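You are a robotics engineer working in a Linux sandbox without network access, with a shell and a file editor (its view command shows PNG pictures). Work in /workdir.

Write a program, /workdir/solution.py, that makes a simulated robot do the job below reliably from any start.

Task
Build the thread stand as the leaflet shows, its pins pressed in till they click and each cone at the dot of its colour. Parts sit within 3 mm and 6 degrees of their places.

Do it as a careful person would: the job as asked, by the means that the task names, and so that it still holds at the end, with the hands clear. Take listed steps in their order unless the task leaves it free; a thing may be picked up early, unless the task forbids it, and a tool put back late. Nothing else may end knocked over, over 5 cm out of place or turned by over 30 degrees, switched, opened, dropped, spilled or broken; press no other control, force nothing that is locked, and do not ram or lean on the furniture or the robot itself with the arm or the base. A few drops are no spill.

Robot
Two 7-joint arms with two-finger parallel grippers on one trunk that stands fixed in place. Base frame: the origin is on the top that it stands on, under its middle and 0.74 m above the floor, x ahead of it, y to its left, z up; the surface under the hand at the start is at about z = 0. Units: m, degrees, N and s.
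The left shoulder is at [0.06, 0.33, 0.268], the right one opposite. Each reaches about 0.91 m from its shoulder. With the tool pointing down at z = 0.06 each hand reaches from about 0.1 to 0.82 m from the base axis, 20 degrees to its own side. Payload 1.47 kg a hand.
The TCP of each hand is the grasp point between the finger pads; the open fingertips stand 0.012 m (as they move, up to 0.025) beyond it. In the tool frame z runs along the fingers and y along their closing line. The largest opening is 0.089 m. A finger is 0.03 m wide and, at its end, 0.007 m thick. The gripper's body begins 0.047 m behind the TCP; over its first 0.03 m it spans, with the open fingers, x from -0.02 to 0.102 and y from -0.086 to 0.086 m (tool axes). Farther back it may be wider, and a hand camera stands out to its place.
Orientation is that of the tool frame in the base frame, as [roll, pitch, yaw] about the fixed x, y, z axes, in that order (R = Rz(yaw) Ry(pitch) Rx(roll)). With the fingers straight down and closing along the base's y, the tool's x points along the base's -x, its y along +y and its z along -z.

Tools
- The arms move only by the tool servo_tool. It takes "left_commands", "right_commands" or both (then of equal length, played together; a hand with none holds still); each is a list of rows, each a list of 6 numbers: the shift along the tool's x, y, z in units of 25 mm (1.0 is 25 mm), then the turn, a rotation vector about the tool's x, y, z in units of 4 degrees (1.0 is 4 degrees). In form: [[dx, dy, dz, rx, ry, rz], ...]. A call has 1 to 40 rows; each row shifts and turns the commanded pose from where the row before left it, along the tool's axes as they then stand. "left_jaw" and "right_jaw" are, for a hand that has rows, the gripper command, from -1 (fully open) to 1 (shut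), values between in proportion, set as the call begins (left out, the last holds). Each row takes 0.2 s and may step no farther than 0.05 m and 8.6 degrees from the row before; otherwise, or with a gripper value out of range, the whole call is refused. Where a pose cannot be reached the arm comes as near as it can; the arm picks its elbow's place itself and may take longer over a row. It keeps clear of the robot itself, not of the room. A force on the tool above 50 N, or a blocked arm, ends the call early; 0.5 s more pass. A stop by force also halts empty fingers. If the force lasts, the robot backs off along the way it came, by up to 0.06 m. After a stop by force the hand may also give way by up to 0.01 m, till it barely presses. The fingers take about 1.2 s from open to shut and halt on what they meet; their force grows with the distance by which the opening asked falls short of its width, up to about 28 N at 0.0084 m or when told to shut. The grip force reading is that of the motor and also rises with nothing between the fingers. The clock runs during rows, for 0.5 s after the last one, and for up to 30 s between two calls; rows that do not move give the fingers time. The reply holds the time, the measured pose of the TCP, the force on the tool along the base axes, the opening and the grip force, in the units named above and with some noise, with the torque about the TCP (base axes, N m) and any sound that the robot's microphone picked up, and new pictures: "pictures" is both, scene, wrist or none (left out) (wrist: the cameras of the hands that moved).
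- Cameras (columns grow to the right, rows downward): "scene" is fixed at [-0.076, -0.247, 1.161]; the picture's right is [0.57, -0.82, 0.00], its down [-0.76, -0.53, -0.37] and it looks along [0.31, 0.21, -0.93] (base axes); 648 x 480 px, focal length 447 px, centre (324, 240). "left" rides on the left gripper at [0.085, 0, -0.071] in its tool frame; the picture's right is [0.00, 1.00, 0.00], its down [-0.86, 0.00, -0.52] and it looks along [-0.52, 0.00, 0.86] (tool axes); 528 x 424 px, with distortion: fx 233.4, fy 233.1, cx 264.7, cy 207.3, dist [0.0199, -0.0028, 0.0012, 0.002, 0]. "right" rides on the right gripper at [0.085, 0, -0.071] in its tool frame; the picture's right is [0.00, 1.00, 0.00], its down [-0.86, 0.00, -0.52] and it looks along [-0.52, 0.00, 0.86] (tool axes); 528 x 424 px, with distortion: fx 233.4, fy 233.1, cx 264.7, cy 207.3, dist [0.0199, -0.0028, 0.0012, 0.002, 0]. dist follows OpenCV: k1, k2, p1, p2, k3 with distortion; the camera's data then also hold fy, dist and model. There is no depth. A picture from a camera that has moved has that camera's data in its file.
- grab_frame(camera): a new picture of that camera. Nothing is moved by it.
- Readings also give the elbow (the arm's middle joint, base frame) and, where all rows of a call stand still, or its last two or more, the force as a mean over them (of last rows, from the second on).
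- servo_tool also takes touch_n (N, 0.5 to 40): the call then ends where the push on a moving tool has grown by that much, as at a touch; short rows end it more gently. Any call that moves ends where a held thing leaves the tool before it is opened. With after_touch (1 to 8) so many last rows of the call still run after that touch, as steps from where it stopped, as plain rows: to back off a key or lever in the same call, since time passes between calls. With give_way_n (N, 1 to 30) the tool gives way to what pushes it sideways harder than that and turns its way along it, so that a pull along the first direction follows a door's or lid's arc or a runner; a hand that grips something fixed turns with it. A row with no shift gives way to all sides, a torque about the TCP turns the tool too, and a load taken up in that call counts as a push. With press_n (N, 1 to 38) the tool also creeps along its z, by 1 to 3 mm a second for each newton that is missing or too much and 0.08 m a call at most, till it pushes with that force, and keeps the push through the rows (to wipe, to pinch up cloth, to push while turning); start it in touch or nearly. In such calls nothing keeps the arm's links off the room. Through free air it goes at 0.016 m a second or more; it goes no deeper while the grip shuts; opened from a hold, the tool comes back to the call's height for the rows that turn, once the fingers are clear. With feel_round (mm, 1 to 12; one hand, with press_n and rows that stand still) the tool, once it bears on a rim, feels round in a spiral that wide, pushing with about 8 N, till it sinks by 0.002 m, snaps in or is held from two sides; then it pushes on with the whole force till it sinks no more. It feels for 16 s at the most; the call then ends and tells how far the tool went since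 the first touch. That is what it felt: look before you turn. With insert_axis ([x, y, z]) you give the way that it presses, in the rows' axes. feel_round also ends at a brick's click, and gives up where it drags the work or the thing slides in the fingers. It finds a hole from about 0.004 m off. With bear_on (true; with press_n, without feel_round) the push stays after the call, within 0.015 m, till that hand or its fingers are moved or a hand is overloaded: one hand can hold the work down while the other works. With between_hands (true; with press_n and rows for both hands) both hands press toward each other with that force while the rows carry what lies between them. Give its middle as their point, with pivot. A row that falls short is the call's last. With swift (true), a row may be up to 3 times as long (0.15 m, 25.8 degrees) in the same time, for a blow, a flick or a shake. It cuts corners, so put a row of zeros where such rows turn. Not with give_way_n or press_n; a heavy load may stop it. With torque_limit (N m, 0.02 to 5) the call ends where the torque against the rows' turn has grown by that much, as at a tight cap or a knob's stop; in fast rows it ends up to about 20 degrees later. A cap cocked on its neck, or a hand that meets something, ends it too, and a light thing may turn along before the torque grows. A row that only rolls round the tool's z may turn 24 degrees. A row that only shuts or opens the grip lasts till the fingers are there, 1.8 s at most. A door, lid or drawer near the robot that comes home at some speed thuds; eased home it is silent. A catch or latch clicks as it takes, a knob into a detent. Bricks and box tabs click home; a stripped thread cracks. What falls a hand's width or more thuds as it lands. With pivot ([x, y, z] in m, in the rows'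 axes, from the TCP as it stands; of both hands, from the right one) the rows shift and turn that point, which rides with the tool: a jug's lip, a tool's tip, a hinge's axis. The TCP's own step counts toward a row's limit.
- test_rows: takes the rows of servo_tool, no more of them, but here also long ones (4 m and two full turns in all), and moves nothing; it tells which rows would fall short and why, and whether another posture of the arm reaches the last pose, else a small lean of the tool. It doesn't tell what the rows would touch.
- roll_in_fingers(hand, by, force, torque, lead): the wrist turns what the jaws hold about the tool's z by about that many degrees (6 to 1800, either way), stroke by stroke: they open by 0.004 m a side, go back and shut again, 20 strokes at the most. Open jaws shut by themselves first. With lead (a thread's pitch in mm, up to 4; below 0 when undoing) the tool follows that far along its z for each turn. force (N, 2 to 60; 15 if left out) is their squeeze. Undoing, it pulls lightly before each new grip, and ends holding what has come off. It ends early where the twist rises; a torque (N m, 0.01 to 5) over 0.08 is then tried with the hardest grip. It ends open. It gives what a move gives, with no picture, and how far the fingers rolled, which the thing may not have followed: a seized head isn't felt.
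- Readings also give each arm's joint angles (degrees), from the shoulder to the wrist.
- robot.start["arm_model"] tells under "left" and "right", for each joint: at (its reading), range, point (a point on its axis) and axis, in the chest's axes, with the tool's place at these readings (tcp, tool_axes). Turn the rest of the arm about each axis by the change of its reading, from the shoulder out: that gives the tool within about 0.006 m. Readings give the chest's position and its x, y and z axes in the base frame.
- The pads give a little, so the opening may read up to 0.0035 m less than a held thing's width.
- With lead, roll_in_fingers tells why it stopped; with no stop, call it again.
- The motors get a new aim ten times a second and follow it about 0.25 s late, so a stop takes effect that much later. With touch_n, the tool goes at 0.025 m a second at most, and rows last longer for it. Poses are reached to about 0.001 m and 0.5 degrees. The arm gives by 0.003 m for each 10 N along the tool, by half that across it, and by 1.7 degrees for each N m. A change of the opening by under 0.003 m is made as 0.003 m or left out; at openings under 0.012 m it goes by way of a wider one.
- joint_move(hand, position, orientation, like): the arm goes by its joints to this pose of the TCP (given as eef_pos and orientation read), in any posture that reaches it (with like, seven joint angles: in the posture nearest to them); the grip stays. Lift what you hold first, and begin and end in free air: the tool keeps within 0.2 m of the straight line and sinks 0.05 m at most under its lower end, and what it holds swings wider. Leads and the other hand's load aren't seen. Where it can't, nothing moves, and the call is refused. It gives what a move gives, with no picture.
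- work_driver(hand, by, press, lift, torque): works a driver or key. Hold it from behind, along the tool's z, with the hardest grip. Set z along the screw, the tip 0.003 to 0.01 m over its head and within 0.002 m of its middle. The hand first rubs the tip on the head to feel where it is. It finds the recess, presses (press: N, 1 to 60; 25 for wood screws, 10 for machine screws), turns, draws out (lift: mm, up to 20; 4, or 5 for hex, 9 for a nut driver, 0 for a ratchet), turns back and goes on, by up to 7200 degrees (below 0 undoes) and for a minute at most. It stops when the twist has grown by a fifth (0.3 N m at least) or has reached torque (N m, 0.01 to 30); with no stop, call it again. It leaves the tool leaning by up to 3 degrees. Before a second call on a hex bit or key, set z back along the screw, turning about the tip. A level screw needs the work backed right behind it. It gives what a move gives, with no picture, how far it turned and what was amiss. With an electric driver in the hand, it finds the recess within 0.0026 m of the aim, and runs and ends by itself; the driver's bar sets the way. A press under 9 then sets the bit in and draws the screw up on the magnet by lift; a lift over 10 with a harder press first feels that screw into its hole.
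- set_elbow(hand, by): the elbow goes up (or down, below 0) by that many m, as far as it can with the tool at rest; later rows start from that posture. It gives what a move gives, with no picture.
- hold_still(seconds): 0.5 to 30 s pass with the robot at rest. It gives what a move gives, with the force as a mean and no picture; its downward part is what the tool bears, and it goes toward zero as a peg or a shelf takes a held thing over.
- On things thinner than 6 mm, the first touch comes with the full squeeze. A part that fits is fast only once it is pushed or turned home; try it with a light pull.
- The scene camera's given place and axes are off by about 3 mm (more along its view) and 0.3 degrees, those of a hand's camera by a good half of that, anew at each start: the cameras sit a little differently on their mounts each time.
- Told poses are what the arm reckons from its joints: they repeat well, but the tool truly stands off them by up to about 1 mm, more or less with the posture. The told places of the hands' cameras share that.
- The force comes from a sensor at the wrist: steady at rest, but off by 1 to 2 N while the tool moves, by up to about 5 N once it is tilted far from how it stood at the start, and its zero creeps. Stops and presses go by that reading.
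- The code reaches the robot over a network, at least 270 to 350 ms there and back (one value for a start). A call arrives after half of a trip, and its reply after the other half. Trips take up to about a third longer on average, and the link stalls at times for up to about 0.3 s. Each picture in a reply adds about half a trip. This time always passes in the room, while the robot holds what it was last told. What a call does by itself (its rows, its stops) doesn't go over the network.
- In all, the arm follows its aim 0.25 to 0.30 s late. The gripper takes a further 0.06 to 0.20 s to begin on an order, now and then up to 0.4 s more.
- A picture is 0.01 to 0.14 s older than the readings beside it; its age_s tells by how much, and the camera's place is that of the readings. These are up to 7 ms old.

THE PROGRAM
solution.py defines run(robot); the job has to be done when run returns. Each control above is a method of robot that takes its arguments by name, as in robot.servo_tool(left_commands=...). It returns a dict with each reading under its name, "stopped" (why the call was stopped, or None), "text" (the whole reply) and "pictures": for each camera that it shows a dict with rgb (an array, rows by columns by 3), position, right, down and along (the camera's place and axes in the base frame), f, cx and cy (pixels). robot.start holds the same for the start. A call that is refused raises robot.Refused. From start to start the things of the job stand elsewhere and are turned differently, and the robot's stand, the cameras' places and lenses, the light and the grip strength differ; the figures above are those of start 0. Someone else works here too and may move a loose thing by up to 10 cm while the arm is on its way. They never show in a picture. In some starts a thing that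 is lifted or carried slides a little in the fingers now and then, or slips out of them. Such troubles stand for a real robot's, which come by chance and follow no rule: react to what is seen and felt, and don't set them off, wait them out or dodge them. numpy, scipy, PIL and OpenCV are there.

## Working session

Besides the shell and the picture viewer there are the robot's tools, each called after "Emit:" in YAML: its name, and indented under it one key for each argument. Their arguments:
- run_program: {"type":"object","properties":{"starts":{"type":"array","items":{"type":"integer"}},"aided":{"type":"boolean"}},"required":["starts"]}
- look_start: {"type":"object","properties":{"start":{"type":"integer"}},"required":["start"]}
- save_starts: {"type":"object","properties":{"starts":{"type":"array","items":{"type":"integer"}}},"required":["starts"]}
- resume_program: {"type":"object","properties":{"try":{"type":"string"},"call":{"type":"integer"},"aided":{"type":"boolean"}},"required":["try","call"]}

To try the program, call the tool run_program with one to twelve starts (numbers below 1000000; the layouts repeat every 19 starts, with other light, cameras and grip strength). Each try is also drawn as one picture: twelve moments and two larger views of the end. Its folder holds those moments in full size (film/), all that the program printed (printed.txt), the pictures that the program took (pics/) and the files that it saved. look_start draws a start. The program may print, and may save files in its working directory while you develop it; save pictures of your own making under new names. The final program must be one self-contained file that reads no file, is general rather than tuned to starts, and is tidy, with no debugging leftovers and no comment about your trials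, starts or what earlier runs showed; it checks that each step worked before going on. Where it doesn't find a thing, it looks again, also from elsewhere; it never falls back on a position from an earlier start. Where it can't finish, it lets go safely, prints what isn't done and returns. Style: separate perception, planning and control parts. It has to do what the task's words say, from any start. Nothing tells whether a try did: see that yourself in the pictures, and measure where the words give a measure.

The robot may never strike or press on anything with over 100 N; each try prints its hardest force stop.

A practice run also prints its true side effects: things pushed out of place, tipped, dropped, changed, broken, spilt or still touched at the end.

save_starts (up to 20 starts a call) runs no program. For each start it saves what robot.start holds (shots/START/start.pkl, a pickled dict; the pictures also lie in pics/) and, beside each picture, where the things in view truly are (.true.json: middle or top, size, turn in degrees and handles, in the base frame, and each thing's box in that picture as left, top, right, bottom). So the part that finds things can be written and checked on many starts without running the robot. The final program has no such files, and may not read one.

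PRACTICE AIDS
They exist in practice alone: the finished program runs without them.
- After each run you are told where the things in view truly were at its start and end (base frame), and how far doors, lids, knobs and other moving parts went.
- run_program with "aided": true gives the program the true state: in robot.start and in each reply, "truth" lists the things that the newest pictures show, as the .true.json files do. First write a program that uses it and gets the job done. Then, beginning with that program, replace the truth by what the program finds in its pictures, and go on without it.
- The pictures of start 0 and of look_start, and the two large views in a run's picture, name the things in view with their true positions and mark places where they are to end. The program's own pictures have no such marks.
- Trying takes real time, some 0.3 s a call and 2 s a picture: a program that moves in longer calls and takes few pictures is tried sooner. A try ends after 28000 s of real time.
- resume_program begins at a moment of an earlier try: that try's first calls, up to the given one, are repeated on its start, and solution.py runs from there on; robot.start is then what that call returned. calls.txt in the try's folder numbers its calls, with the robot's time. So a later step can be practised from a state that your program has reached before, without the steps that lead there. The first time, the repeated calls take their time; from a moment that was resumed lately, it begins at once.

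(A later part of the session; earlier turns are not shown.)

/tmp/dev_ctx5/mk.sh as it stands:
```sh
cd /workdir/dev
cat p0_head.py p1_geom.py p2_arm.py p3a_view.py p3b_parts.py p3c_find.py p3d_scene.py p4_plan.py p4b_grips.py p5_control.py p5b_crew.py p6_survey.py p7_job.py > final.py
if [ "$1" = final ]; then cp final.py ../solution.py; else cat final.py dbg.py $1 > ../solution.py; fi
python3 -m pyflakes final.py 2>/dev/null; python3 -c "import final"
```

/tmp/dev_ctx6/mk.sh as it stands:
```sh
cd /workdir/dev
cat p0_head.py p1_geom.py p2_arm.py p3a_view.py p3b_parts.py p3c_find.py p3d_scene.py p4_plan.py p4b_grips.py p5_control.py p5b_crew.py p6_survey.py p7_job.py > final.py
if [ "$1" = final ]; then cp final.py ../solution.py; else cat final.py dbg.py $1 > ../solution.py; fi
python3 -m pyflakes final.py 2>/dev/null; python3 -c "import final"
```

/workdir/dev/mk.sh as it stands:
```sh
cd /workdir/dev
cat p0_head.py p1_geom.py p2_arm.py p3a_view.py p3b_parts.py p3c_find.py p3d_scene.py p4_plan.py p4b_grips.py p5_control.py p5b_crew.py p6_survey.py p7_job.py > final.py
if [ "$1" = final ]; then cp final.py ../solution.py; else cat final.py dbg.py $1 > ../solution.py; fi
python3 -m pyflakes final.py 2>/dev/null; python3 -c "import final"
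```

```bash
cd /workdir/dev; cat p3d_scene.py
```

```text
# =====================================================================================
# Perception: what stands where
# =====================================================================================

SURE, DOUBTFUL = 0.55, 0.35  # support above which a thing is taken as found, and below which as gone


def levelled(pose, z=0.0):
    return Pose((*pose.p[:2], z), rot_z(pose.yaw))


def overlap(thing, solids):
    """How deep the core of a thing lies in any of the solids."""
    core = thing.pose @ thing.kind.hull[:, :3]
    return max((-(solid.distance(core) - 0.5 * thing.kind.hull[:, 3]).min() for solid in solids), default=-1.0)


class Scene:
    """The base, the two boards, the loose parts and the parts built so far (these in the base's frame)."""

    def __init__(self):
        self.fixtures = {}
        self.furniture = []
        self.loose = []
        self.built = []
        self.dot_hues = []

    @property
    def base(self):
        return self.fixtures[BASE].pose

    def in_place(self, thing):
        return thing.placed(self.base) if thing in self.built else thing

    def at_station(self, x):
        return [thing for thing in self.built if abs(thing.pose.p[0] - x) < 0.02]

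    def is_built(self, kind, x):
        return any(thing.kind is kind for thing in self.at_station(x))

    def solids(self, *left_out):
        """The solids of all loose and built parts."""
        return [solid for thing in self.loose + self.built if thing not in left_out
                for solid in self.in_place(thing).solids]

    def covers(self, *left_out):
        """The solids of the parts whose places are sure."""
        return self.solids(*left_out, *[thing for thing in self.loose if thing.support < DOUBTFUL])

    def screens(self, *left_out):
        """What may hide a part: the other parts, the furniture, and what stands up from the base and the boards."""
        raised = [solid for thing in self.fixtures.values() for solid in thing.solids[1:]]
        return self.covers(*left_out) + self.furniture + raised

    def supports(self):
        return [TABLE] + [solid for thing in self.fixtures.values() for solid in thing.solids]

    def level_at(self, point, margin=0.0):
        """Height of the table, board or base plate under a point."""
        plates, foot = [thing.solids[0] for thing in self.fixtures.values()], vec(*point[:2], 0.004)[None]
        return max([2 * plate.half[2] for plate in plates if plate.distance(foot) <= margin], default=0.0)

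    def levels_under(self, thing):
        return sorted({self.level_at(point, 0.004) for point in thing.pose @ thing.kind.hull[:, :3]})

    def is_on_table(self, points, border=0.0):
        """Which points lie over the table, that far inside its near and right edges."""
        right = self.fixtures[PIN_BOARD].pose.p[1] - TABLE_WIDTH_FROM_PIN_BOARD
        return (points[..., 0] > 0.02 + border) & (points[..., 1] > right + border)

    def room_at(self, points, level=BOARD_TOP):
        """How far points are from anything that stands up from a level."""
        solids = self.solids() + self.furniture + COLUMNS + HEAD_POST + self.supports()
        tall = [solid for solid in solids if solid.pose.p[2] + np.abs(solid.pose.R[2]) @ solid.half > level + 0.003]
        return np.min([solid.distance(points) for solid in tall], 0)

    def open_spots(self, kind, near, count=6):
        """Level places, nearest to a point first, with room for a part and for a hand around it."""
        grid = np.array([(x, y, 0.03) for x in np.arange(0.18, 0.5, 0.03) for y in np.arange(-0.6, 0.6, 0.03)])
        grid = grid[self.is_on_table(grid, 0.14)]
        boards = [self.fixtures[board].solids[0] for board in (PIN_BOARD, CONE_BOARD)]
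        edge = np.min([np.abs(replace(board, half=board.half + EZ).distance(grid)) for board in boards], 0)
        costs = (np.linalg.norm((grid - near)[:, :2], axis=1) + 50 * np.maximum(kind.half_length - edge, 0)
                 + 10 * np.maximum(kind.half_length + 0.07 - self.room_at(grid), 0))
        spots = []
        for spot in grid[np.argsort(costs)]:
            if len(spots) < count and all(norm((spot - other)[:2]) > 0.08 for other in spots):
                spots.append(vec(*spot[:2], self.level_at(spot)))
        return spots

    @contextlib.contextmanager
    def without(self, things):
        """The scene as it would be with some loose parts taken away."""
        loose, self.loose = self.loose, [thing for thing in self.loose if thing not in things]
        try:
            yield
        finally:
            self.loose = loose

    def missing(self, kind):
        """How many parts of a kind are neither built in nor known to lie somewhere."""
        return NEEDED[kind] - sum(t.kind is kind for t in self.built) - len(self.at_hand(kind))

    def at_hand(self, kind, hue=None):
        return [t for t in self.loose if t.kind is kind and t.support >= DOUBTFUL and hue in (None, t.hue)]

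    # ---- base and boards

    def spot_fixture(self, views, kind, low, high):
        """Searches a patch of the table for the base or a board."""
        found = [refit([view], thing, 2 * kind.cell, 0.004, self.covers())
                 for view in views for thing in candidates([view], kind, "standing", low, high, 6)]
        found = [thing for thing in found if thing.seen >= 0.6 * len(kind.outline)]
        found = [thing for thing in found if thing.support >= (0.8 if kind is BASE else 0.62)]
        if found:
            self.move_fixture(kind, max(found, key=weight_of).pose)
        return bool(found)

    def furnish(self):
        """Places the walls, the leaflet and the tub, which stand around the pin board."""
        self.furniture = [solid.moved(Pose(self.fixtures[PIN_BOARD].pose.p)) for solid in AROUND_PIN_BOARD]

    def move_fixture(self, kind, pose):
        """Notes a new place of the base or a board; what stands in a board's slots goes along."""
        pose, before = levelled(pose), self.fixtures.get(kind)
        for part, (board, slots) in SLOTS.items():
            if board is kind and before is None:
                self.loose += [Thing(part, pose @ slot, IN_SLOT, 1.0) for slot in slots]
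            elif board is kind:
                for thing in self.loose:
                    if thing.kind is part and thing.rest == IN_SLOT:
                        thing.pose = pose @ min(slots, key=lambda slot: norm(before.pose @ slot.p - thing.pose.p))
        self.fixtures[kind] = Thing(kind, pose)

    def adjust_board(self, views, kind):
        """Fits a board to close views, from its known place and from those near it that the views suggest."""
        board = self.fixtures[kind]
        guesses = [board] + candidates(views, kind, "standing", board.pose.p[:2] - 0.08, board.pose.p[:2] + 0.08, 4)
        best = max((refit(views, guess, 0.006, 0.001, self.covers()) for guess in guesses), key=weight_of)
        if best.support >= SURE:
            self.move_fixture(kind, best.pose)

    def sight_base(self, views, screens=()):
        """The base as these views show it from its known place."""
        return refit(views, self.fixtures[BASE], 0.002, 0.001, self.covers() + list(screens),
                     BASE.outline + BOSS_HOLES)

    def anchor(self, view, base, screens=()):
        """Shifts a view's camera so that it sees the base at a given pose; tells whether the base was clear in it."""
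        seen = self.sight_base([view], screens)
        view.pose = base @ seen.pose.inv() @ view.pose
        return seen.seen >= 40 and seen.support >= SURE

    def read_dots(self, views):
        """Notes the hues of the dots, and returns the camera's tint, which the pale plate gives away."""
        tint = np.median(colours_of(views, PLATE_FACE, self.base), 0) / PLATE_COLOUR
        hues = [hue_of(colours_of(views, dot, self.base) / tint, 0.1) for dot in DOTS]
        if None not in hues:
            self.dot_hues = hues
        return tint

    # ---- built parts

    def sight_top(self, views, mast, base):
        """How far the top of the built mast, which has some play, stands aside of the base's middle."""
        thing = mast.placed(base)
        fit = fit_outline(views, MAST.outline, thing.pose, vec(0.0003, 0.0003, 0.0005, 0.02, 0.02, 0),
                          thing.pose, (4, 2, 1.5), self.covers(mast))
        if fit.support >= SURE and fit.seen >= 10:
            mast.pose = base.inv() @ fit.pose
        return base.R @ (mast.pose @ vec(0, 0, MAST.height) * vec(1, 1, 0))

    def sight_built(self, views, thing):
        """A part that has just been let go, as the views show it: in its seat, or stuck above it."""
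        placed = thing.placed(self.base)
        base = self.sight_base(views, placed.solids)
        base = base.pose if base.support >= DOUBTFUL else self.base
        placed, starts = thing.placed(base), [vec(0, 0, rise, 0, 0, 0) for rise in (0, 0.006, 0.012)]
        seen = refit_widely(views, placed, Pose(placed.middle), vec(0.002, 0.002, 0.003, 0.03, 0.03, 0.02), starts,
                            self.covers(*self.at_station(thing.pose.p[0])))
        return seen.placed(base.inv())

    # ---- loose parts

    def _dot_hue_of(self, views, cone):
        hue = hue_of(colours_of(views, THREAD, cone.pose), 0.3)
        if hue is not None:
            nearest = min(self.dot_hues, key=lambda dot: hue_gap(dot, hue))
            if hue_gap(nearest, hue) < 30:
                return nearest
        return None

    def note_dropped(self, thing):
        """A part that has left a hand may stand right below, until it has been seen somewhere."""
        lowest = (thing.pose @ np.outer([0, thing.kind.height], EZ))[:, 2].min()
        self.loose.append(Thing(thing.kind, thing.pose.raised(self.level_at(thing.middle) - lowest), DROPPED))

    def forget_unsure(self, kind):
        self.loose = [thing for thing in self.loose if thing.kind is not kind or thing.support >= DOUBTFUL]

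    def sight_loose(self, views, thing, shift, screens):
        """A loose part as the views show it near its known place."""
        if thing.rest in thing.kind.rests:
            return self._borne(refit(views, thing, shift, 0.001, screens, tilt=0.02))
        if thing.rest == IN_BASE:
            play = vec(0.001, 0.001, 0.003, 0.06, 0.06, 0)
            return refit_widely(views, thing, Pose(thing.pose.p + 0.008 * EZ), play, tilts(0.1), screens)
        return refit_widely(views, thing, frame_of(thing), play_of(thing, 0.001, 0.0005, 0.005), shifts(0.005), screens)

    def _borne(self, thing):
        """A resting part, raised as far as it seems to be sunk in what bears it."""
        flat = laid_flat(thing, self.level_at(thing.middle))
        return replace(thing, pose=thing.pose.raised(max(flat.middle[2] - thing.middle[2], 0)))

    def _settled(self, views, thing, screens):
        """A resting part lies flat, unless it clearly leans on an edge or on another part."""
        levels = self.levels_under(thing)
        if len(levels) > 1 or levels == [PLATE_TOP]:
            play = play_of(thing, 0.002, 0.004, 0.1)
            thing = refit_widely(views, thing, frame_of(thing), play, tilts(0.13, 0.005), screens)
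        flat = refit(views, laid_flat(thing, self.level_at(thing.middle)), 0.001, screens=screens)
        return self._borne(likeliest(flat, [thing], 0.08))

    def _upright_rods(self, kind):
        """A pin or mast in each place where one may stand: in a hole, or the mast about where it was dropped."""
        board, slots = SLOTS[kind]
        rods = [Thing(kind, self.fixtures[board].pose @ slot, IN_SLOT) for slot in slots]
        if kind is PIN:
            return rods + [Thing(kind, self.base @ Pose((x, 0, z)), IN_BASE)
                           for x in STATIONS if not self.at_station(x) for z in (0.021, 0.026)]
        dropped = [levelled(thing.pose, thing.pose.p[2]) for thing in self.loose
                   if thing.kind is kind and thing.rest == DROPPED and thing.pose.axis[2] > 0.9]
        return rods + [Thing(kind, pose.shifted(start[:3]), DROPPED) for pose in dropped for start in shifts(0.012)]

    def spot(self, views, kind, centre, radius):
        """Searches the table around a point for parts of a kind, but for lying rods; keeps the best of all known."""
        if kind in SLOTS:
            guesses = [thing for thing in self._upright_rods(kind) if norm((thing.middle - centre)[:2]) < radius]
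        else:
            guesses = [replace(thing, pose=thing.pose.raised(self.level_at(thing.middle))) for rest in kind.rests
                       for thing in candidates(views, kind, rest, centre[:2] - radius, centre[:2] + radius, 8)]
        screens = self.screens(*[thing for thing in self.loose if thing.kind is kind])
        found = []
        for guess in guesses:
            thing = self.sight_loose(views, guess, 2 * kind.cell, screens)
            if thing.rest in kind.rests:
                thing = self._settled(views, thing, screens)
            if kind is CONE:
                thing.hue = self._dot_hue_of(views, thing)
            if thing.support >= SURE and thing.seen >= 0.25 * len(kind.outline) and (
                    kind is not CONE or thing.hue is not None):
                found.append(thing)
        self._keep_best(kind, found)

    def hints(self, view, kind, centre, radius):
        """What one view shows around a point that may be a lying rod of a kind, the likeliest first."""
        screens = self.screens()
        walls = self.furniture + HEAD_POST + COLUMNS
        hints = []
        for rod in sorted((lying_pins if kind is PIN else lying_masts)(view, centre, radius), key=lambda t: -t.support):
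            core = rod.pose @ kind.hull[:, :3]
            if (rod.support >= DOUBTFUL and np.abs(rod.middle - centre)[:2].max() < radius
                    and self.is_on_table(rod.middle) and not any(rod.is_like(hint) for hint in hints)
                    and np.median(np.min([wall.distance(core) for wall in walls], 0)) > 0.002
                    and hidden_by(screens, view.pose.p, core).mean() < 0.6):
                hints.append(rod)
        return hints

    def _rods_behind(self, sightings):
        """Where a rod may lie by several (view, rod) sightings: where two cross, or where one meets a level."""
        for view, rod in sightings:
            for level in (0, BOARD_TOP, PLATE_TOP):
                lowered = slid_to_level(view, rod, level)
                if level <= self.level_at(lowered.middle) + 0.001:
                    yield lowered
        yield from filter(None, map(crossed, itertools.combinations(sightings, 2)))

    def confirm(self, views, hint):
        """Notes a lying rod if close views from several sides agree on one about a hint; tells whether they do."""
        kind, screens = hint.kind, self.screens() + self.fixtures[BASE].solids[:1]
        sightings = [(view, rod) for view in views for rod in self.hints(view, kind, hint.middle, 0.04)[:2]]
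        rods = [refit(views, rod, 0.003, 0.003, screens, tilt=0.05) for rod in self._rods_behind(sightings)]
        fits = [self._borne(refit(views, way, 0.002, 0.002, screens, tilt=0.03))
                for rod in sorted(rods, key=weight_of)[-3:] for way in ways_to_lie(self._borne(rod))]
        fits = [less_run_on(views, fit, screens) for fit in fits if overlap(fit, self.supports()) < 0.001]
        if not fits:
            return False
        best = self._settled(views, max(fits, key=weight_of), screens)
        if less_run_on(views, best, screens).support < 0.5 or not shows_both_sides(views, best, screens):
            return False
        self._keep_best(kind, [best])
        return best in self.loose

    def _keep_best(self, kind, found):
        built = [thing for thing in self.built if thing.kind is kind]
        others = [thing for thing in self.loose if thing.kind is not kind]
        taken = self.furniture + HEAD_POST + COLUMNS + self.solids(*self.loose)
        kept = []
        for thing in sorted(found + [t for t in self.loose if t.kind is kind], key=lambda t: -t.support):
            rivals = kept + [t for t in others if t.support > thing.support]
            if (len(kept) + len(built) < NEEDED[kind]
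                    and overlap(thing, taken + [solid for t in rivals for solid in t.solids]) < 0
                    and (thing.hue is None or thing.hue not in [t.hue for t in kept + built])):
                kept.append(thing)
        self.loose = others + kept

    def check(self, view, but):
        """The loose parts, but for one, that the view should show and does not."""
        gone = []
        for thing in self.loose:
            if (thing is not but and thing.kind not in SLOTS and thing.support >= DOUBTFUL
                    and norm(thing.middle - view.pose.p) < 0.35 and view.shows(thing.middle[None], border=25)):
                seen = refit([view], thing, 0.003, 0.001, self.screens(thing))
                if seen.seen >= 0.3 * len(thing.kind.outline) and seen.support < 0.25:
                    gone.append(thing)
        return gone
```

```bash
cd /workdir; for s in 154 158 151; do echo == $s; grep -v ": done" runs/024_start$s/printed.txt | cut -c1-200 | head -14; done; ls runs/024_start158; grep -v "servo_tool$\|joint_move$" runs/024_start158/calls.txt | head; cat dev/p5b_crew.py
```

```text
== 154
spool pin 3: the left hand did not get where it should (stopped in row 2 (left hand): the force on the tool changed by as much as was asked; the commanded pose now lies on the row's line, as far along
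felt pad 3: the felt pad has slipped out of the left hand
felt pad 4: the felt pad has slipped out of the left hand
felt pad 4: the felt pad lies otherwise than it seemed from afar
felt pad 4: neither hand can get at the felt pad
Giving up: no felt pad is to be seen. Not done: felt pad 4, cone holder 1, cone holder 2, cone holder 3, cone holder 4, cone 1, cone 2, cone 3, cone 4, mast, guide.
== 158
felt pad 4: a cone holder is not where it was
The thread stand is built.
== 151
spool pin 1: the spool pin has slipped out of the left hand
spool pin 2: it has slid too far in the fingers
cone holder 2: the cone holder has slipped out of the left hand
cone holder 2: the cone holder is not between the fingers
cone holder 2: the left arm was stopped (stopped (left hand): the arm was blocked (forearm on something outside); the commanded pose is now the measured one)
cone holder 2: the left hand did not get where it should (stopped in row 8 (left hand): the held thing left the tool; the commanded pose is now the measured one)
cone holder 2: the cone holder has slipped out of the left hand
cone 2: the cone has slipped out of the right hand
The thread stand is built.
calls.txt
film
film.png
pics
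printed.txt
solution.py
# =====================================================================================
# Control: both arms in the scene
# =====================================================================================

ALL_HEADINGS = range(0, 360, 30)
NO_SPHERES = np.zeros((0, 4))
ELBOW_ROOM = 0.04  # between the two arms
LOW_AIR = block((0.12, -1, -1), (1, 1, 0.055))  # where a part may lie that has not been found yet


class Crew:
    """Takes the arms to where they are needed, clear of the scene and of each other."""

    def __init__(self, robot, scene):
        readings = dict(robot.start)
        self.arms = [Arm(robot, hand, readings) for hand in HANDS]
        self.scene = scene
        self.unseen = []
        self.tried = []
        self.random = np.random.default_rng(0)

    def other(self, arm):
        return self.arms[arm is self.arms[0]]

    def nearest_first(self, point):
        return sorted(self.arms, key=lambda arm: norm(point[:2] - SHOULDER[arm.hand][:2]))

    def space(self, arm, spheres, near=(), avoided=()):
        """The room for an arm beside some spheres. Its hand may pass close by the things `near`."""
        scene, shoulder = self.scene, drum(0.085, 0, 0.34, SHOULDER[self.other(arm).hand][:2])
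        solids = scene.solids(*near) + scene.furniture + self.unseen + UNKNOWN_ROOM + HEAD_POST + COLUMNS + [shoulder]
        close = scene.supports() + [solid for thing in near for solid in scene.in_place(thing).solids]
        return Space(arm.hand, solids + list(avoided), close, spheres)

    def plan(self, arm, strokes, near=(), beside=NO_SPHERES, least=0.002):
        """The best of the strokes, or None.

        Those like one that has just been tried count as worse, as do those at which the other arm cannot give way."""
        def wariness(pose):
            tries = sum(hand == arm.hand and norm(pose.p - before.p) < 0.03 and pose.turn_to(before) < 35
                        for hand, before in self.tried)
            return 1.5 * tries + 40 * max(0.25 - norm((pose.p - SHOULDER[self.other(arm).hand])[:2]), 0)

        strokes = [replace(stroke, cost=stroke.cost + wariness(stroke.work)) for stroke in strokes]
        cost_to = functools.partial(travel_cost, arm.q, arm.held is not None)
        return best_stroke(self.space(arm, beside, near), strokes, cost_to, least)

    def travel(self, arm, posture):
        for attempt in range(5):
            if postures_alike(arm.hand, arm.q, posture):
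                return
            space = self.space(arm, self.other(arm).spheres(), avoided=[LOW_AIR])
            path = PathFinder(space, arm.hull(), arm.q, posture, self.random, arm.held is not None).find(attempt < 2)
            if path and all(arm.swing_to(q) for a, b in zip(path, path[1:])
                            for q in split_for_joint_move(arm.hand, a, b)):
                return
            if not path and attempt:
                break
        raise Stuck(f"the {arm.hand} arm finds no way")

    def begin(self, arm, stroke, near=()):
        """Takes the arm to the beginning of a stroke, and makes sure that it can run it from there."""
        self.tried.append((arm.hand, stroke.work))
        self.make_room(arm, stroke)
        self.travel(arm, stroke.postures[0])
        space = self.space(arm, self.other(arm).spheres(), near)
        if np.isinf(run_along(space, stroke.poses, stroke.tool, arm.q[None], caution=0.0)[0][0]):
            raise Stuck(f"the {arm.hand} arm has come to a posture that does not serve")

    def make_room(self, arm, stroke):
        """Takes the other arm, if it is free, out of this one's way to a stroke, or else at least off the stroke."""
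        other = self.other(arm)
        for count in () if other.held else (6, 1):
            postures = [*np.linspace(stroke.postures[0], arm.q, count, endpoint=False), stroke.postures[1]]
            zone = np.vstack([arm_spheres(arm.hand, q, arm.hull())[::2] for q in postures])
            if gap_between(other.spheres(), zone) > ELBOW_ROOM:
                return
            if self.park(other, stroke.work.p, zone + vec(0, 0, 0, ELBOW_ROOM)):
                return

    def park(self, arm, busy, zone=NO_SPHERES):
        beside = np.vstack([zone, self.other(arm).spheres()])
        stroke = self.plan(arm, parking_strokes(arm.hand, arm.hull(), busy), beside=beside, least=0.02)
        return stroke is not None and self.manages(arm, stroke)

    def withdraw(self, arm):
        """Parks an arm away from the base, once it is known where things stand."""
        if BASE in self.scene.fixtures:
            self.park(arm, self.scene.base.p)

    def manages(self, arm, stroke):
        """Takes a free arm to the beginning of a stroke if there is a way."""
        try:
            self.travel(arm, stroke.postures[0])
        except Stuck:
            self.tried.append((arm.hand, stroke.work))
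            return False
        return True

    def can_run(self, arm, stroke, near):
        """Whether the hand alone is clear of everything all along a stroke."""
        return self.space(arm, NO_SPHERES, near).tool_gap(samples_along(stroke.poses), stroke.tool) > -0.001

    def rise(self):
        """Lifts any hand that is down among the things straight up, until it is clear of them."""
        for arm in self.arms:
            hull = moved_spheres(arm.pose, arm.hull())
            lowest = (hull @ vec(0, 0, 1, -1)).min()
            for lift in np.arange(0, 0.25, 0.02):
                room = self.scene.room_at(hull[:, :3] + lift * EZ) - hull[:, 3]
                if lowest + lift > CEILING - 0.02 and room.min() > 0.01:
                    break
            if lift:
                arm.feel_to(arm.aim.raised(lift), 20)

    # ---- looking

    def view(self, arm):
        """The hand camera's latest picture."""
        spheres = np.vstack([each.spheres(loaded=False) for each in self.arms])
        return View(arm.readings["pictures"][arm.hand], spheres, arm.mount, arm.tint)

    def look(self, arm, target=None, **options):
        """Comes to rest, at `target` if given, and takes a picture."""
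        arm.move(target or arm.aim, wait=1, pictures="wrist", **options)
        return self.view(arm)

    def look_at(self, arm, point, distance, headings=ALL_HEADINGS, leans=(28, 10)):
        """A view of a point from above by a free hand, or None if it cannot get to one."""
        strokes = [stroke for k, lean in enumerate(leans) for stroke in
                   viewing_strokes(point, distance, headings, lean, hand_spheres(FULL_OPENING), 1.5 * k)]
        other = self.other(arm)
        stroke = self.plan(arm, strokes, beside=other.spheres() if other.held else NO_SPHERES, least=0.012)
        if stroke is None:
            return None
        self.make_room(arm, stroke)
        return self.look(arm, opening=FULL_OPENING) if self.manages(arm, stroke) else None

    def view_of(self, point, distance, headings, leans):
        """A view of a point by the nearer free hand or else by the other; None if neither gets to one."""
        arms = (arm for arm in self.nearest_first(point) if not arm.held)
        return next(filter(None, (self.look_at(arm, point, distance, headings, leans) for arm in arms)), None)

    def views_of(self, point, offsets, distance=0.34):
        """Views of places around a point, by the nearer free hand or else by the other."""
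        for arm in self.nearest_first(point):
            views = [] if arm.held else [self.look_at(arm, point + vec(*offset, 0), distance) for offset in offsets]
            if any(views):
                return [view for view in views if view]
        return []

    def post_watcher(self, arm, point, stroke, screens):
        """Sets the other hand to watch a point at which this one runs a stroke; None if it cannot."""
        watcher, hull = self.other(arm), arm.spheres(loaded=False)
        busy = np.vstack([arm.spheres()] + [arm_spheres(arm.hand, q, stroke.tool) for q in stroke.postures]
                         + [moved_spheres(pose, stroke.tool) for pose in stroke.poses])
        targets = point + np.outer([0, 0.015, 0.03], EZ)

        def is_hidden(eye):
            return hidden_by(screens, eye, targets).any() or behind_spheres(hull, eye, targets).any()

        strokes = watching_strokes(point, arm.pose @ CAMERA_AT, is_hidden, watcher.hull())
        for _ in range(2):
            post = self.plan(watcher, strokes, beside=busy + vec(0, 0, 0, 0.012), least=0.015)
            if post and self.manages(watcher, post):
                return watcher
        return None
```

```bash
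cd /workdir/dev; cat p4_plan.py
```

```text
# =====================================================================================
# Planning: free space, postures and paths
# =====================================================================================


class Stuck(Exception):
    """A step cannot be carried out as things stand."""


SIGHT = 0.04  # gaps wider than this do not matter
ROOMY = 0.012  # a hand that has this much room is content


def sphere_gap(a, ra, b, rb):
    square = (a ** 2).sum(-1)[..., None] + (b ** 2).sum(-1)[..., None, :] - 2 * a @ np.swapaxes(b, -1, -2)
    return (np.sqrt(np.maximum(square, 0)) - ra[:, None] - rb).min((-1, -2))


def gap_between(a, b):
    return float(sphere_gap(a[:, :3], a[:, 3], b[:, :3], b[:, 3]))


class Space:
    """What one arm has to keep clear of; on a stroke, the hand may pass close by the `near` solids."""

    def __init__(self, hand, solids, near, other_arm):
        self.hand, self.solids, self.spheres = hand, solids + near, other_arm
        self.allowance = np.repeat([0, ROOMY], [len(solids), len(near)])
        middles = np.array([solid.pose.p for solid in self.solids])
        extents = np.array([np.abs(solid.pose.R) @ solid.half for solid in self.solids])
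        self.low, self.high = middles - extents, middles + extents

    def _gap(self, centres, radii, lenient=False):
        points, r = centres.reshape(-1, 3), np.tile(radii, len(centres))
        gap = np.full(len(points), SIGHT)
        low, high = points.min(0) - radii.max() - SIGHT, points.max(0) + radii.max() + SIGHT
        for k in np.flatnonzero(((self.high > low) & (self.low < high)).all(1)):
            distance = self.solids[k].distance(points) - r
            gap = np.minimum(gap, distance + lenient * self.allowance[k] * (distance > 0))
        gap = gap.reshape(len(centres), -1).min(1)
        reach = self.spheres[:, 3:]
        near = self.spheres[((self.spheres[:, :3] + reach > low) & (self.spheres[:, :3] - reach < high)).all(1)]
        if len(near):
            gap = np.minimum(gap, sphere_gap(centres, radii, near[:, :3], near[:, 3]) - 0.006)
        return gap

    def tool_gap(self, poses, tool):
        """Least gap between the hand alone and the things around it, over the poses."""
        return self._gap(np.stack([pose @ tool[:, :3] for pose in poses]), tool[:, 3], True).min()

    def arm_gap(self, q, tool, with_tool=True):
        """Gap between the arm and everything else, itself included, in each posture."""
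        links = placed_spheres(self.hand, np.atleast_2d(q), tool)
        gaps = [self._gap(*link) - 0.004 for link in links[1:6]]
        gaps += [np.minimum(sphere_gap(*links[i], *links[j]) - room, SIGHT) for (i, j), room in LINK_PAIRS.items()]
        if with_tool:
            gaps.append(self._gap(*links[6]))
        return np.min(gaps, 0)


@dataclass
class Stroke:
    """One way to run the tool along straight lines through `poses`; its work is done at the second one.

    Once planned, it has the arm's postures at its beginning and at its work."""
    poses: list
    tool: np.ndarray
    cost: float = 0.0
    grip: object = None
    postures: tuple = ()

    @property
    def work(self):
        return self.poses[:2][-1]


def samples_along(poses):
    out = [poses[0]]
    for a, b in zip(poses, poses[1:]):
        count = int(np.ceil(max(norm(b.p - a.p) / 0.012, a.turn_to(b) / 5)))
        out += [a.toward(b, (i + 1) / count) for i in range(count)]
    return out


def posture_cost(hand, q):
    """Prefers the plain posture, away from joint limits and from a stretched or folded arm."""
    weakest = np.linalg.svd(jacobian(hand, q), compute_uv=False)[..., -1]
    return (4 * np.maximum(0.25 - limit_margin(q), 0) + 40 * np.maximum(0.05 - weakest, 0)
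            + 3 * np.maximum(np.abs(q[..., 1]) - 0.9, 0) + 0.15 * np.abs(q[..., 4]) + 0.15 * np.abs(q[..., 2]))


def run_along(space, poses, tool, postures, caution=1.0):
    """What it costs to run the tool through the poses from each posture, and where the arm ends.

    The cost is infinite where the arm cannot."""
    q, left, costs, ends = postures, np.arange(len(postures)), np.zeros(len(postures)), postures.copy()
    samples = samples_along(poses)
    for index, pose in enumerate(samples):
        if not len(q):
            break
        before = q
        q, missed = follow(space.hand, q, pose, 2)
        free = (missed < 5e-4) & (limit_margin(q) > 0.07 * caution) & (np.abs(q - before).max(1) < 0.3 - 0.1 * caution)
        if index % 3 == 0 or index == len(samples) - 1:
            gap = space.arm_gap(q, tool, with_tool=False)
            free &= gap > 0.005 * caution - 0.003
            costs[left] = np.maximum(costs[left], 3 * np.maximum(1 - gap / 0.025, 0) ** 2 + posture_cost(space.hand, q))
        costs[left[~free]] = np.inf
        q, left = q[free], left[free]
    ends[left] = q
    return costs, ends


def with_best_posture(space, stroke, postures, cost_to):
    """The stroke in the cheapest of the postures for its work, and with that added to its cost."""
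    costs, entries = run_along(space, stroke.poses[1::-1], stroke.tool, postures)
    free = np.isfinite(costs)
    if len(stroke.poses) > 2:
        costs[free] = np.maximum(costs[free], run_along(space, stroke.poses[1:], stroke.tool, postures[free])[0])
    costs += cost_to(entries) + 4 * np.maximum(0.12 - np.abs(entries[:, 1]), 0)
    best = costs.argmin()
    return replace(stroke, cost=stroke.cost + costs[best], postures=(entries[best], postures[best]))


def travel_cost(start, is_loaded, postures):
    """A wrist that bends over to its other side swings the tool high and wide, which a load is spared."""
    swing = 2.5 * (postures[:, 5] * start[5] < 0) if is_loaded else 0.6 * (postures[:, 5] < 0)
    return swing + 0.4 * np.linalg.norm((postures - start) * JOINT_COST, axis=1)


def best_stroke(space, strokes, cost_to, least=0.002):
    """The cheapest of the strokes that the whole arm can run freely, or None; `cost_to` rates the way to postures."""
    best = Stroke([], None, np.inf)
    for tier, group in itertools.groupby(sorted(strokes, key=lambda s: s.cost), lambda s: int(s.cost)):
        if tier + 0.5 > best.cost:
            break
        options = []
        for stroke in group:
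            postures = postures_for(space.hand, stroke.work)
            gap = space.tool_gap(samples_along(stroke.poses), stroke.tool) if len(postures) else -1
            if gap >= least:
                stroke = replace(stroke, cost=stroke.cost + 3 * max(1 - gap / ROOMY, 0))
                hopes = stroke.cost + posture_cost(space.hand, postures) + 0.7 * cost_to(postures)
                options.append((stroke, postures, hopes))
        for stroke, postures, hopes in sorted(options, key=lambda option: option[2].min()):
            if hopes.min() < best.cost:
                stroke = with_best_posture(space, stroke, postures[hopes < best.cost], cost_to)
                best = min(best, stroke, key=lambda s: s.cost)
    return best if best.poses else None


class PathFinder:
    """Joint-space paths: straight where that is free, else over one posture in between, else by two random trees."""

    MARGIN = 0.025

    def __init__(self, space, tool, start, goal, random, is_loaded):
        self.space, self.tool, self.random, self.is_loaded = space, tool, random, is_loaded
        self.ends = np.array([start, goal])
        self.end_gaps = space.arm_gap(self.ends, tool)

    def free_share(self, a, b):
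        """The share of the way from a to b that is free; near the ends less room is asked for."""
        share = np.linspace(0, 1, int(np.abs((b - a) * JOINT_COST).sum() / 0.04) + 2)
        q = a + share[:, None] * (b - a)
        away = np.linalg.norm((q[:, None] - self.ends) * JOINT_COST, axis=2)
        needed = np.minimum(self.MARGIN, (self.end_gaps - 0.001 + 0.015 * away).min(1))
        blocked = np.flatnonzero(self.space.arm_gap(q, self.tool) < needed)
        return 1.0 if not len(blocked) else share[max(blocked[0] - 2, 0)]

    def _grow(self, tree, target):
        nearest = int(np.argmin([norm((node - target) * JOINT_COST) for node, _ in tree]))
        origin = tree[nearest][0]
        share = self.free_share(origin, target)
        if share * norm(target - origin) > 0.03 or share == 1:
            tree.append((origin + share * (target - origin), nearest))
        return share == 1

    def _shorten(self, path):
        for _ in range(2):
            short, i = [path[0]], 0
            while i < len(path) - 1:
                i = next(j for j in range(len(path) - 1, i, -1)
                         if j == i + 1 or self.free_share(path[i], path[j]) == 1)
                short.append(path[i])
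            path = short[::-1]
        return path

    def _via(self, tries=60):
        """The shortest of some ways over one posture in between; a load is kept low."""
        a, b = self.ends
        spread = self.random.uniform(0.1, 0.6, (tries * 3, 1)) * self.random.normal(size=(tries * 3, 7))
        vias = np.clip(a + self.random.uniform(0, 1, (tries * 3, 1)) * (b - a) + spread,
                       JOINT_LOW + 0.1, JOINT_HIGH - 0.1)
        vias = vias[self.space.arm_gap(vias, self.tool) > self.MARGIN]
        lengths = sum(np.linalg.norm((vias - end) * JOINT_COST, axis=1) for end in self.ends)
        heights = link_frames(self.space.hand, vias)[-1][0][:, 2]
        for via in vias[np.argsort(lengths + 8 * self.is_loaded * heights)[:tries]]:
            if self.free_share(a, via) == 1 and self.free_share(b, via) == 1:
                return [a, via, b]
        return None

    def find(self, straight=True, rounds=300):
        if self.end_gaps[1] < -0.01:
            return None
        if straight and self.free_share(*self.ends) == 1:
            return list(self.ends)
        path = self._via()
        if path:
            return path
        trees = [[(end, -1)] for end in self.ends]
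        for i in range(rounds):
            mine, other = trees[i % 2], trees[1 - i % 2]
            around = mine[self.random.integers(len(mine))][0]
            target = around + self.random.normal(size=7) * self.random.choice([0.25, 0.5, 0.9])
            count = len(mine)
            self._grow(mine, np.clip(target, JOINT_LOW + 0.1, JOINT_HIGH - 0.1))
            if len(mine) > count and self._grow(other, mine[-1][0]):
                halves = []
                for tree in trees:
                    chain, k = [], len(tree) - 1
                    while k >= 0:
                        chain.append(tree[k][0])
                        k = tree[k][1]
                    halves.append(chain)
                return self._shorten(halves[0][::-1] + halves[1][1:])
        return None


def split_for_joint_move(hand, a, b):
    """Cuts a joint-space line into pieces along which the tool neither swings wide nor sinks.

    Where the wrist passes through its straight position or lifts the tool, the pieces are short."""
    q = np.linspace(a, b, 15)
    points, axes = link_frames(hand, q)[-1]
    swing = np.linalg.norm(points - np.linspace(points[0], points[-1], 15), axis=1).max()
    sink = min(points[0, 2], points[-1, 2]) - points[:, 2].min()
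    is_awkward = np.abs(q[:, 5]).min() < 0.25 or axes[:, 2, 2].max() > -0.45
    if swing < 0.14 and sink < 0.035 and not (is_awkward and np.abs(b - a).max() > 0.4):
        return [b]
    middle = (a + b) / 2
    return split_for_joint_move(hand, a, middle) + split_for_joint_move(hand, middle, b)
```

```bash
cd /workdir; sh dev/mk.sh trace.py; ls -la solution.py
```

```text
-rw-r--r-- 1 agent agent 141240 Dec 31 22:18 solution.py
```

Emit:
run_program:
  starts: [151,154,158]
  aided: true

```text
start 151: the program ran to its end; ended at 1034 s after 496 calls; force stops 1, the hardest at 72 N; side effects: none; picture: runs/025_start151/film.png
truly, at the start (base frame, m): thread stand base middle [0.26, -0.12, 0.024], turned -90.0 degrees; felt pad middle [0.195, 0.27, 0.013], turned -90.0 degrees; cone holder middle [0.37, 0.315, 0.029], turned -90.0 degrees; blue overlocking cone middle [0.215, -0.453, 0.064], turned 165.0 degrees; felt pad middle [0.195, 0.16, 0.013], turned -90.0 degrees; cone holder middle [0.37, 0.248, 0.029], turned -90.0 degrees; green overlocking cone middle [0.321, -0.488, 0.064], turned -124.0 degrees; felt pad middle [0.283, 0.27, 0.013], turned -90.0 degrees; cone holder middle [0.397, 0.416, 0.02], turned 154.0 degrees; red overlocking cone middle [0.215, -0.365, 0.064], turned -90.0 degrees; felt pad middle [0.283, 0.16, 0.013], turned -90.0 degrees; cone holder middle [0.37, 0.114, 0.029], turned -90.0 degrees; yellow overlocking cone middle [0.286, -0.334, 0.064], turned -1.0 degrees; guide mast middle [0.44, -0.435, 0.109], turned -90.0 degrees; thread guide middle [0.315, -0.556, 0.023], turned 0.0 degrees; spool pin middle [0.45, 0.315, 0.057], turned -90.0 degrees
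truly, at the end (base frame, m): thread stand base middle [0.26, -0.12, 0.024], turned -90.0 degrees; felt pad middle [0.266, -0.255, 0.021], turned -15.0 degrees; cone holder middle [0.331, 0.239, 0.029], turned -72.0 degrees; blue overlocking cone middle [0.215, -0.453, 0.064], turned 165.0 degrees; felt pad middle [0.266, -0.064, 0.021], turned -138.0 degrees; cone holder middle [0.267, -0.065, 0.049], turned -141.0 degrees; green overlocking cone middle [0.321, -0.488, 0.064], turned -124.0 degrees; felt pad middle [0.267, -0.175, 0.021], turned 100.0 degrees; cone holder middle [0.397, 0.416, 0.02], turned 154.0 degrees; red overlocking cone middle [0.215, -0.365, 0.064], turned -90.0 degrees; felt pad middle [0.265, 0.015, 0.021], turned -61.0 degrees; cone holder middle [0.266, 0.014, 0.049], turned -120.0 degrees; yellow overlocking cone middle [0.286, -0.334, 0.064], turned -1.0 degrees; guide mast middle [0.44, -0.435, 0.109], turned -90.0 degrees; thread guide middle [0.315, -0.556, 0.023], turned 0.0 degrees; spool pin middle [0.266, -0.255, 0.066], turned -160.0 degrees
cone holder 3: it does not go all the way down
cone holder 3: it does not go all the way down
cone holder 3: it does not go all the way down
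Giving up: 10 attempts at the cone holder 3 have failed. Not done: cone holder 3, cone holder 4, cone 1, cone  cpu 53

start 154: the program ran to its end; ended at 1237 s after 592 calls; force stops 0; side effects: none; picture: runs/025_start154/film.png
truly, at the start (base frame, m): thread stand base middle [0.282, -0.069, 0.024], turned 139.0 degrees; felt pad middle [0.245, 0.32, 0.013], turned -90.0 degrees; cone holder middle [0.42, 0.365, 0.029], turned -90.0 degrees; blue overlocking cone middle [0.205, -0.422, 0.064], turned 26.0 degrees; felt pad middle [0.245, 0.21, 0.013], turned -90.0 degrees; cone holder middle [0.494, 0.461, 0.02], turned -133.0 degrees; green overlocking cone middle [0.329, -0.419, 0.064], turned -59.0 degrees; felt pad middle [0.333, 0.32, 0.013], turned -90.0 degrees; cone holder middle [0.42, 0.231, 0.029], turned -90.0 degrees; red overlocking cone middle [0.256, -0.314, 0.064], turned -89.0 degrees; felt pad middle [0.333, 0.21, 0.013], turned -90.0 degrees; cone holder middle [0.42, 0.164, 0.029], turned -90.0 degrees; yellow overlocking cone middle [0.389, -0.328, 0.064], turned -136.0 degrees; guide mast middle [0.482, -0.379, 0.109], turned -89.0 degrees; thread guide middle [0.301, -0.59, 0.013], turned 9.0 degrees; spool pin middle [0.5, 0.365, 0.057], turned -90.0 degrees
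truly, at the end (base frame, m): thread stand base middle [0.282, -0.069, 0.024], turned 139.0 degrees; felt pad middle [0.237, -0.038, 0.021], turned 168.0 degrees; cone holder middle [0.237, -0.038, 0.049], turned -135.0 degrees; blue overlocking cone middle [0.383, -0.161, 0.08], turned 125.0 degrees; felt pad middle [0.321, -0.109, 0.021], turned -72.0 degrees; green overlocking cone middle [0.32, -0.11, 0.08], turned 0.0 degrees; felt pad middle [0.175, 0.014, 0.021], turned 167.0 degrees; red overlocking cone middle [0.237, -0.037, 0.08], turned -51.0 degrees; felt pad middle [0.38, -0.162, 0.021], turned -133.0 degrees; yellow overlocking cone middle [0.177, 0.014, 0.08], turned -97.0 degrees; guide mast middle [0.279, -0.074, 0.117], turned -40.0 degrees; thread guide middle [0.279, -0.074, 0.214], turned 139.0 degrees; thread stand leaflet middle [0.644, 0.309, 0.133], turned -90.0 degrees; cone board middle [0.358, -0.402, 0.02], turned -89.0 degrees; pin board middle [0.366, 0.265, 0.019], turned -90.0 degrees
cone holder 3: the cone holder is not between the fingers
cone holder 4: the cone holder has slipped out of the left hand
cone 3: the cone has slipped out of the right hand
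The thread stand is built. cpu 56

start 158: the program ran to its end; ended at 1002 s after 471 calls; force stops 0; side effects: none; picture: runs/025_start158/film.png
truly, at the start (base frame, m): thread stand base middle [0.278, -0.123, 0.024], turned 79.0 degrees; felt pad middle [0.245, 0.27, 0.013], turned -90.0 degrees; cone holder middle [0.42, 0.315, 0.029], turned -90.0 degrees; felt pad middle [0.245, 0.16, 0.013], turned -90.0 degrees; cone holder middle [0.42, 0.248, 0.029], turned -90.0 degrees; green overlocking cone middle [0.308, -0.47, 0.064], turned 109.0 degrees; felt pad middle [0.333, 0.27, 0.013], turned -90.0 degrees; cone holder middle [0.428, 0.399, 0.02], turned 160.0 degrees; red overlocking cone middle [0.265, -0.365, 0.064], turned -90.0 degrees; felt pad middle [0.333, 0.16, 0.013], turned -90.0 degrees; cone holder middle [0.42, 0.114, 0.029], turned -90.0 degrees; yellow overlocking cone middle [0.396, -0.414, 0.064], turned -13.0 degrees; guide mast middle [0.49, -0.435, 0.109], turned -90.0 degrees; thread guide middle [0.365, -0.556, 0.023], turned 0.0 degrees; spool pin middle [0.5, 0.315, 0.057], turned -90.0 degrees; spool pin middle [0.5, 0.248, 0.057], turned -90.0 degrees
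truly, at the end (base frame, m): thread stand base middle [0.278, -0.123, 0.024], turned 79.0 degrees; felt pad middle [0.283, -0.068, 0.021], turned 170.0 degrees; blue overlocking cone middle [0.245, -0.254, 0.08], turned 86.0 degrees; felt pad middle [0.261, -0.176, 0.021], turned -133.0 degrees; green overlocking cone middle [0.263, -0.176, 0.08], turned 168.0 degrees; felt pad middle [0.298, 0.01, 0.021], turned -149.0 degrees; red overlocking cone middle [0.283, -0.068, 0.08], turned -51.0 degrees; felt pad middle [0.247, -0.255, 0.021], turned -151.0 degrees; yellow overlocking cone middle [0.299, 0.01, 0.08], turned 67.0 degrees; guide mast middle [0.272, -0.122, 0.117], turned -101.0 degrees; thread guide middle [0.272, -0.122, 0.214], turned 79.0 degrees; thread stand leaflet middle [0.653, 0.29, 0.133], turned -91.0 degrees; pin board middle [0.364, 0.215, 0.019], turned -90.0 degrees; cone board middle [0.364, -0.454, 0.02], turned -90.0 degrees
felt pad 1: the felt pad is not between the fingers
The thread stand is built. cpu 58
```

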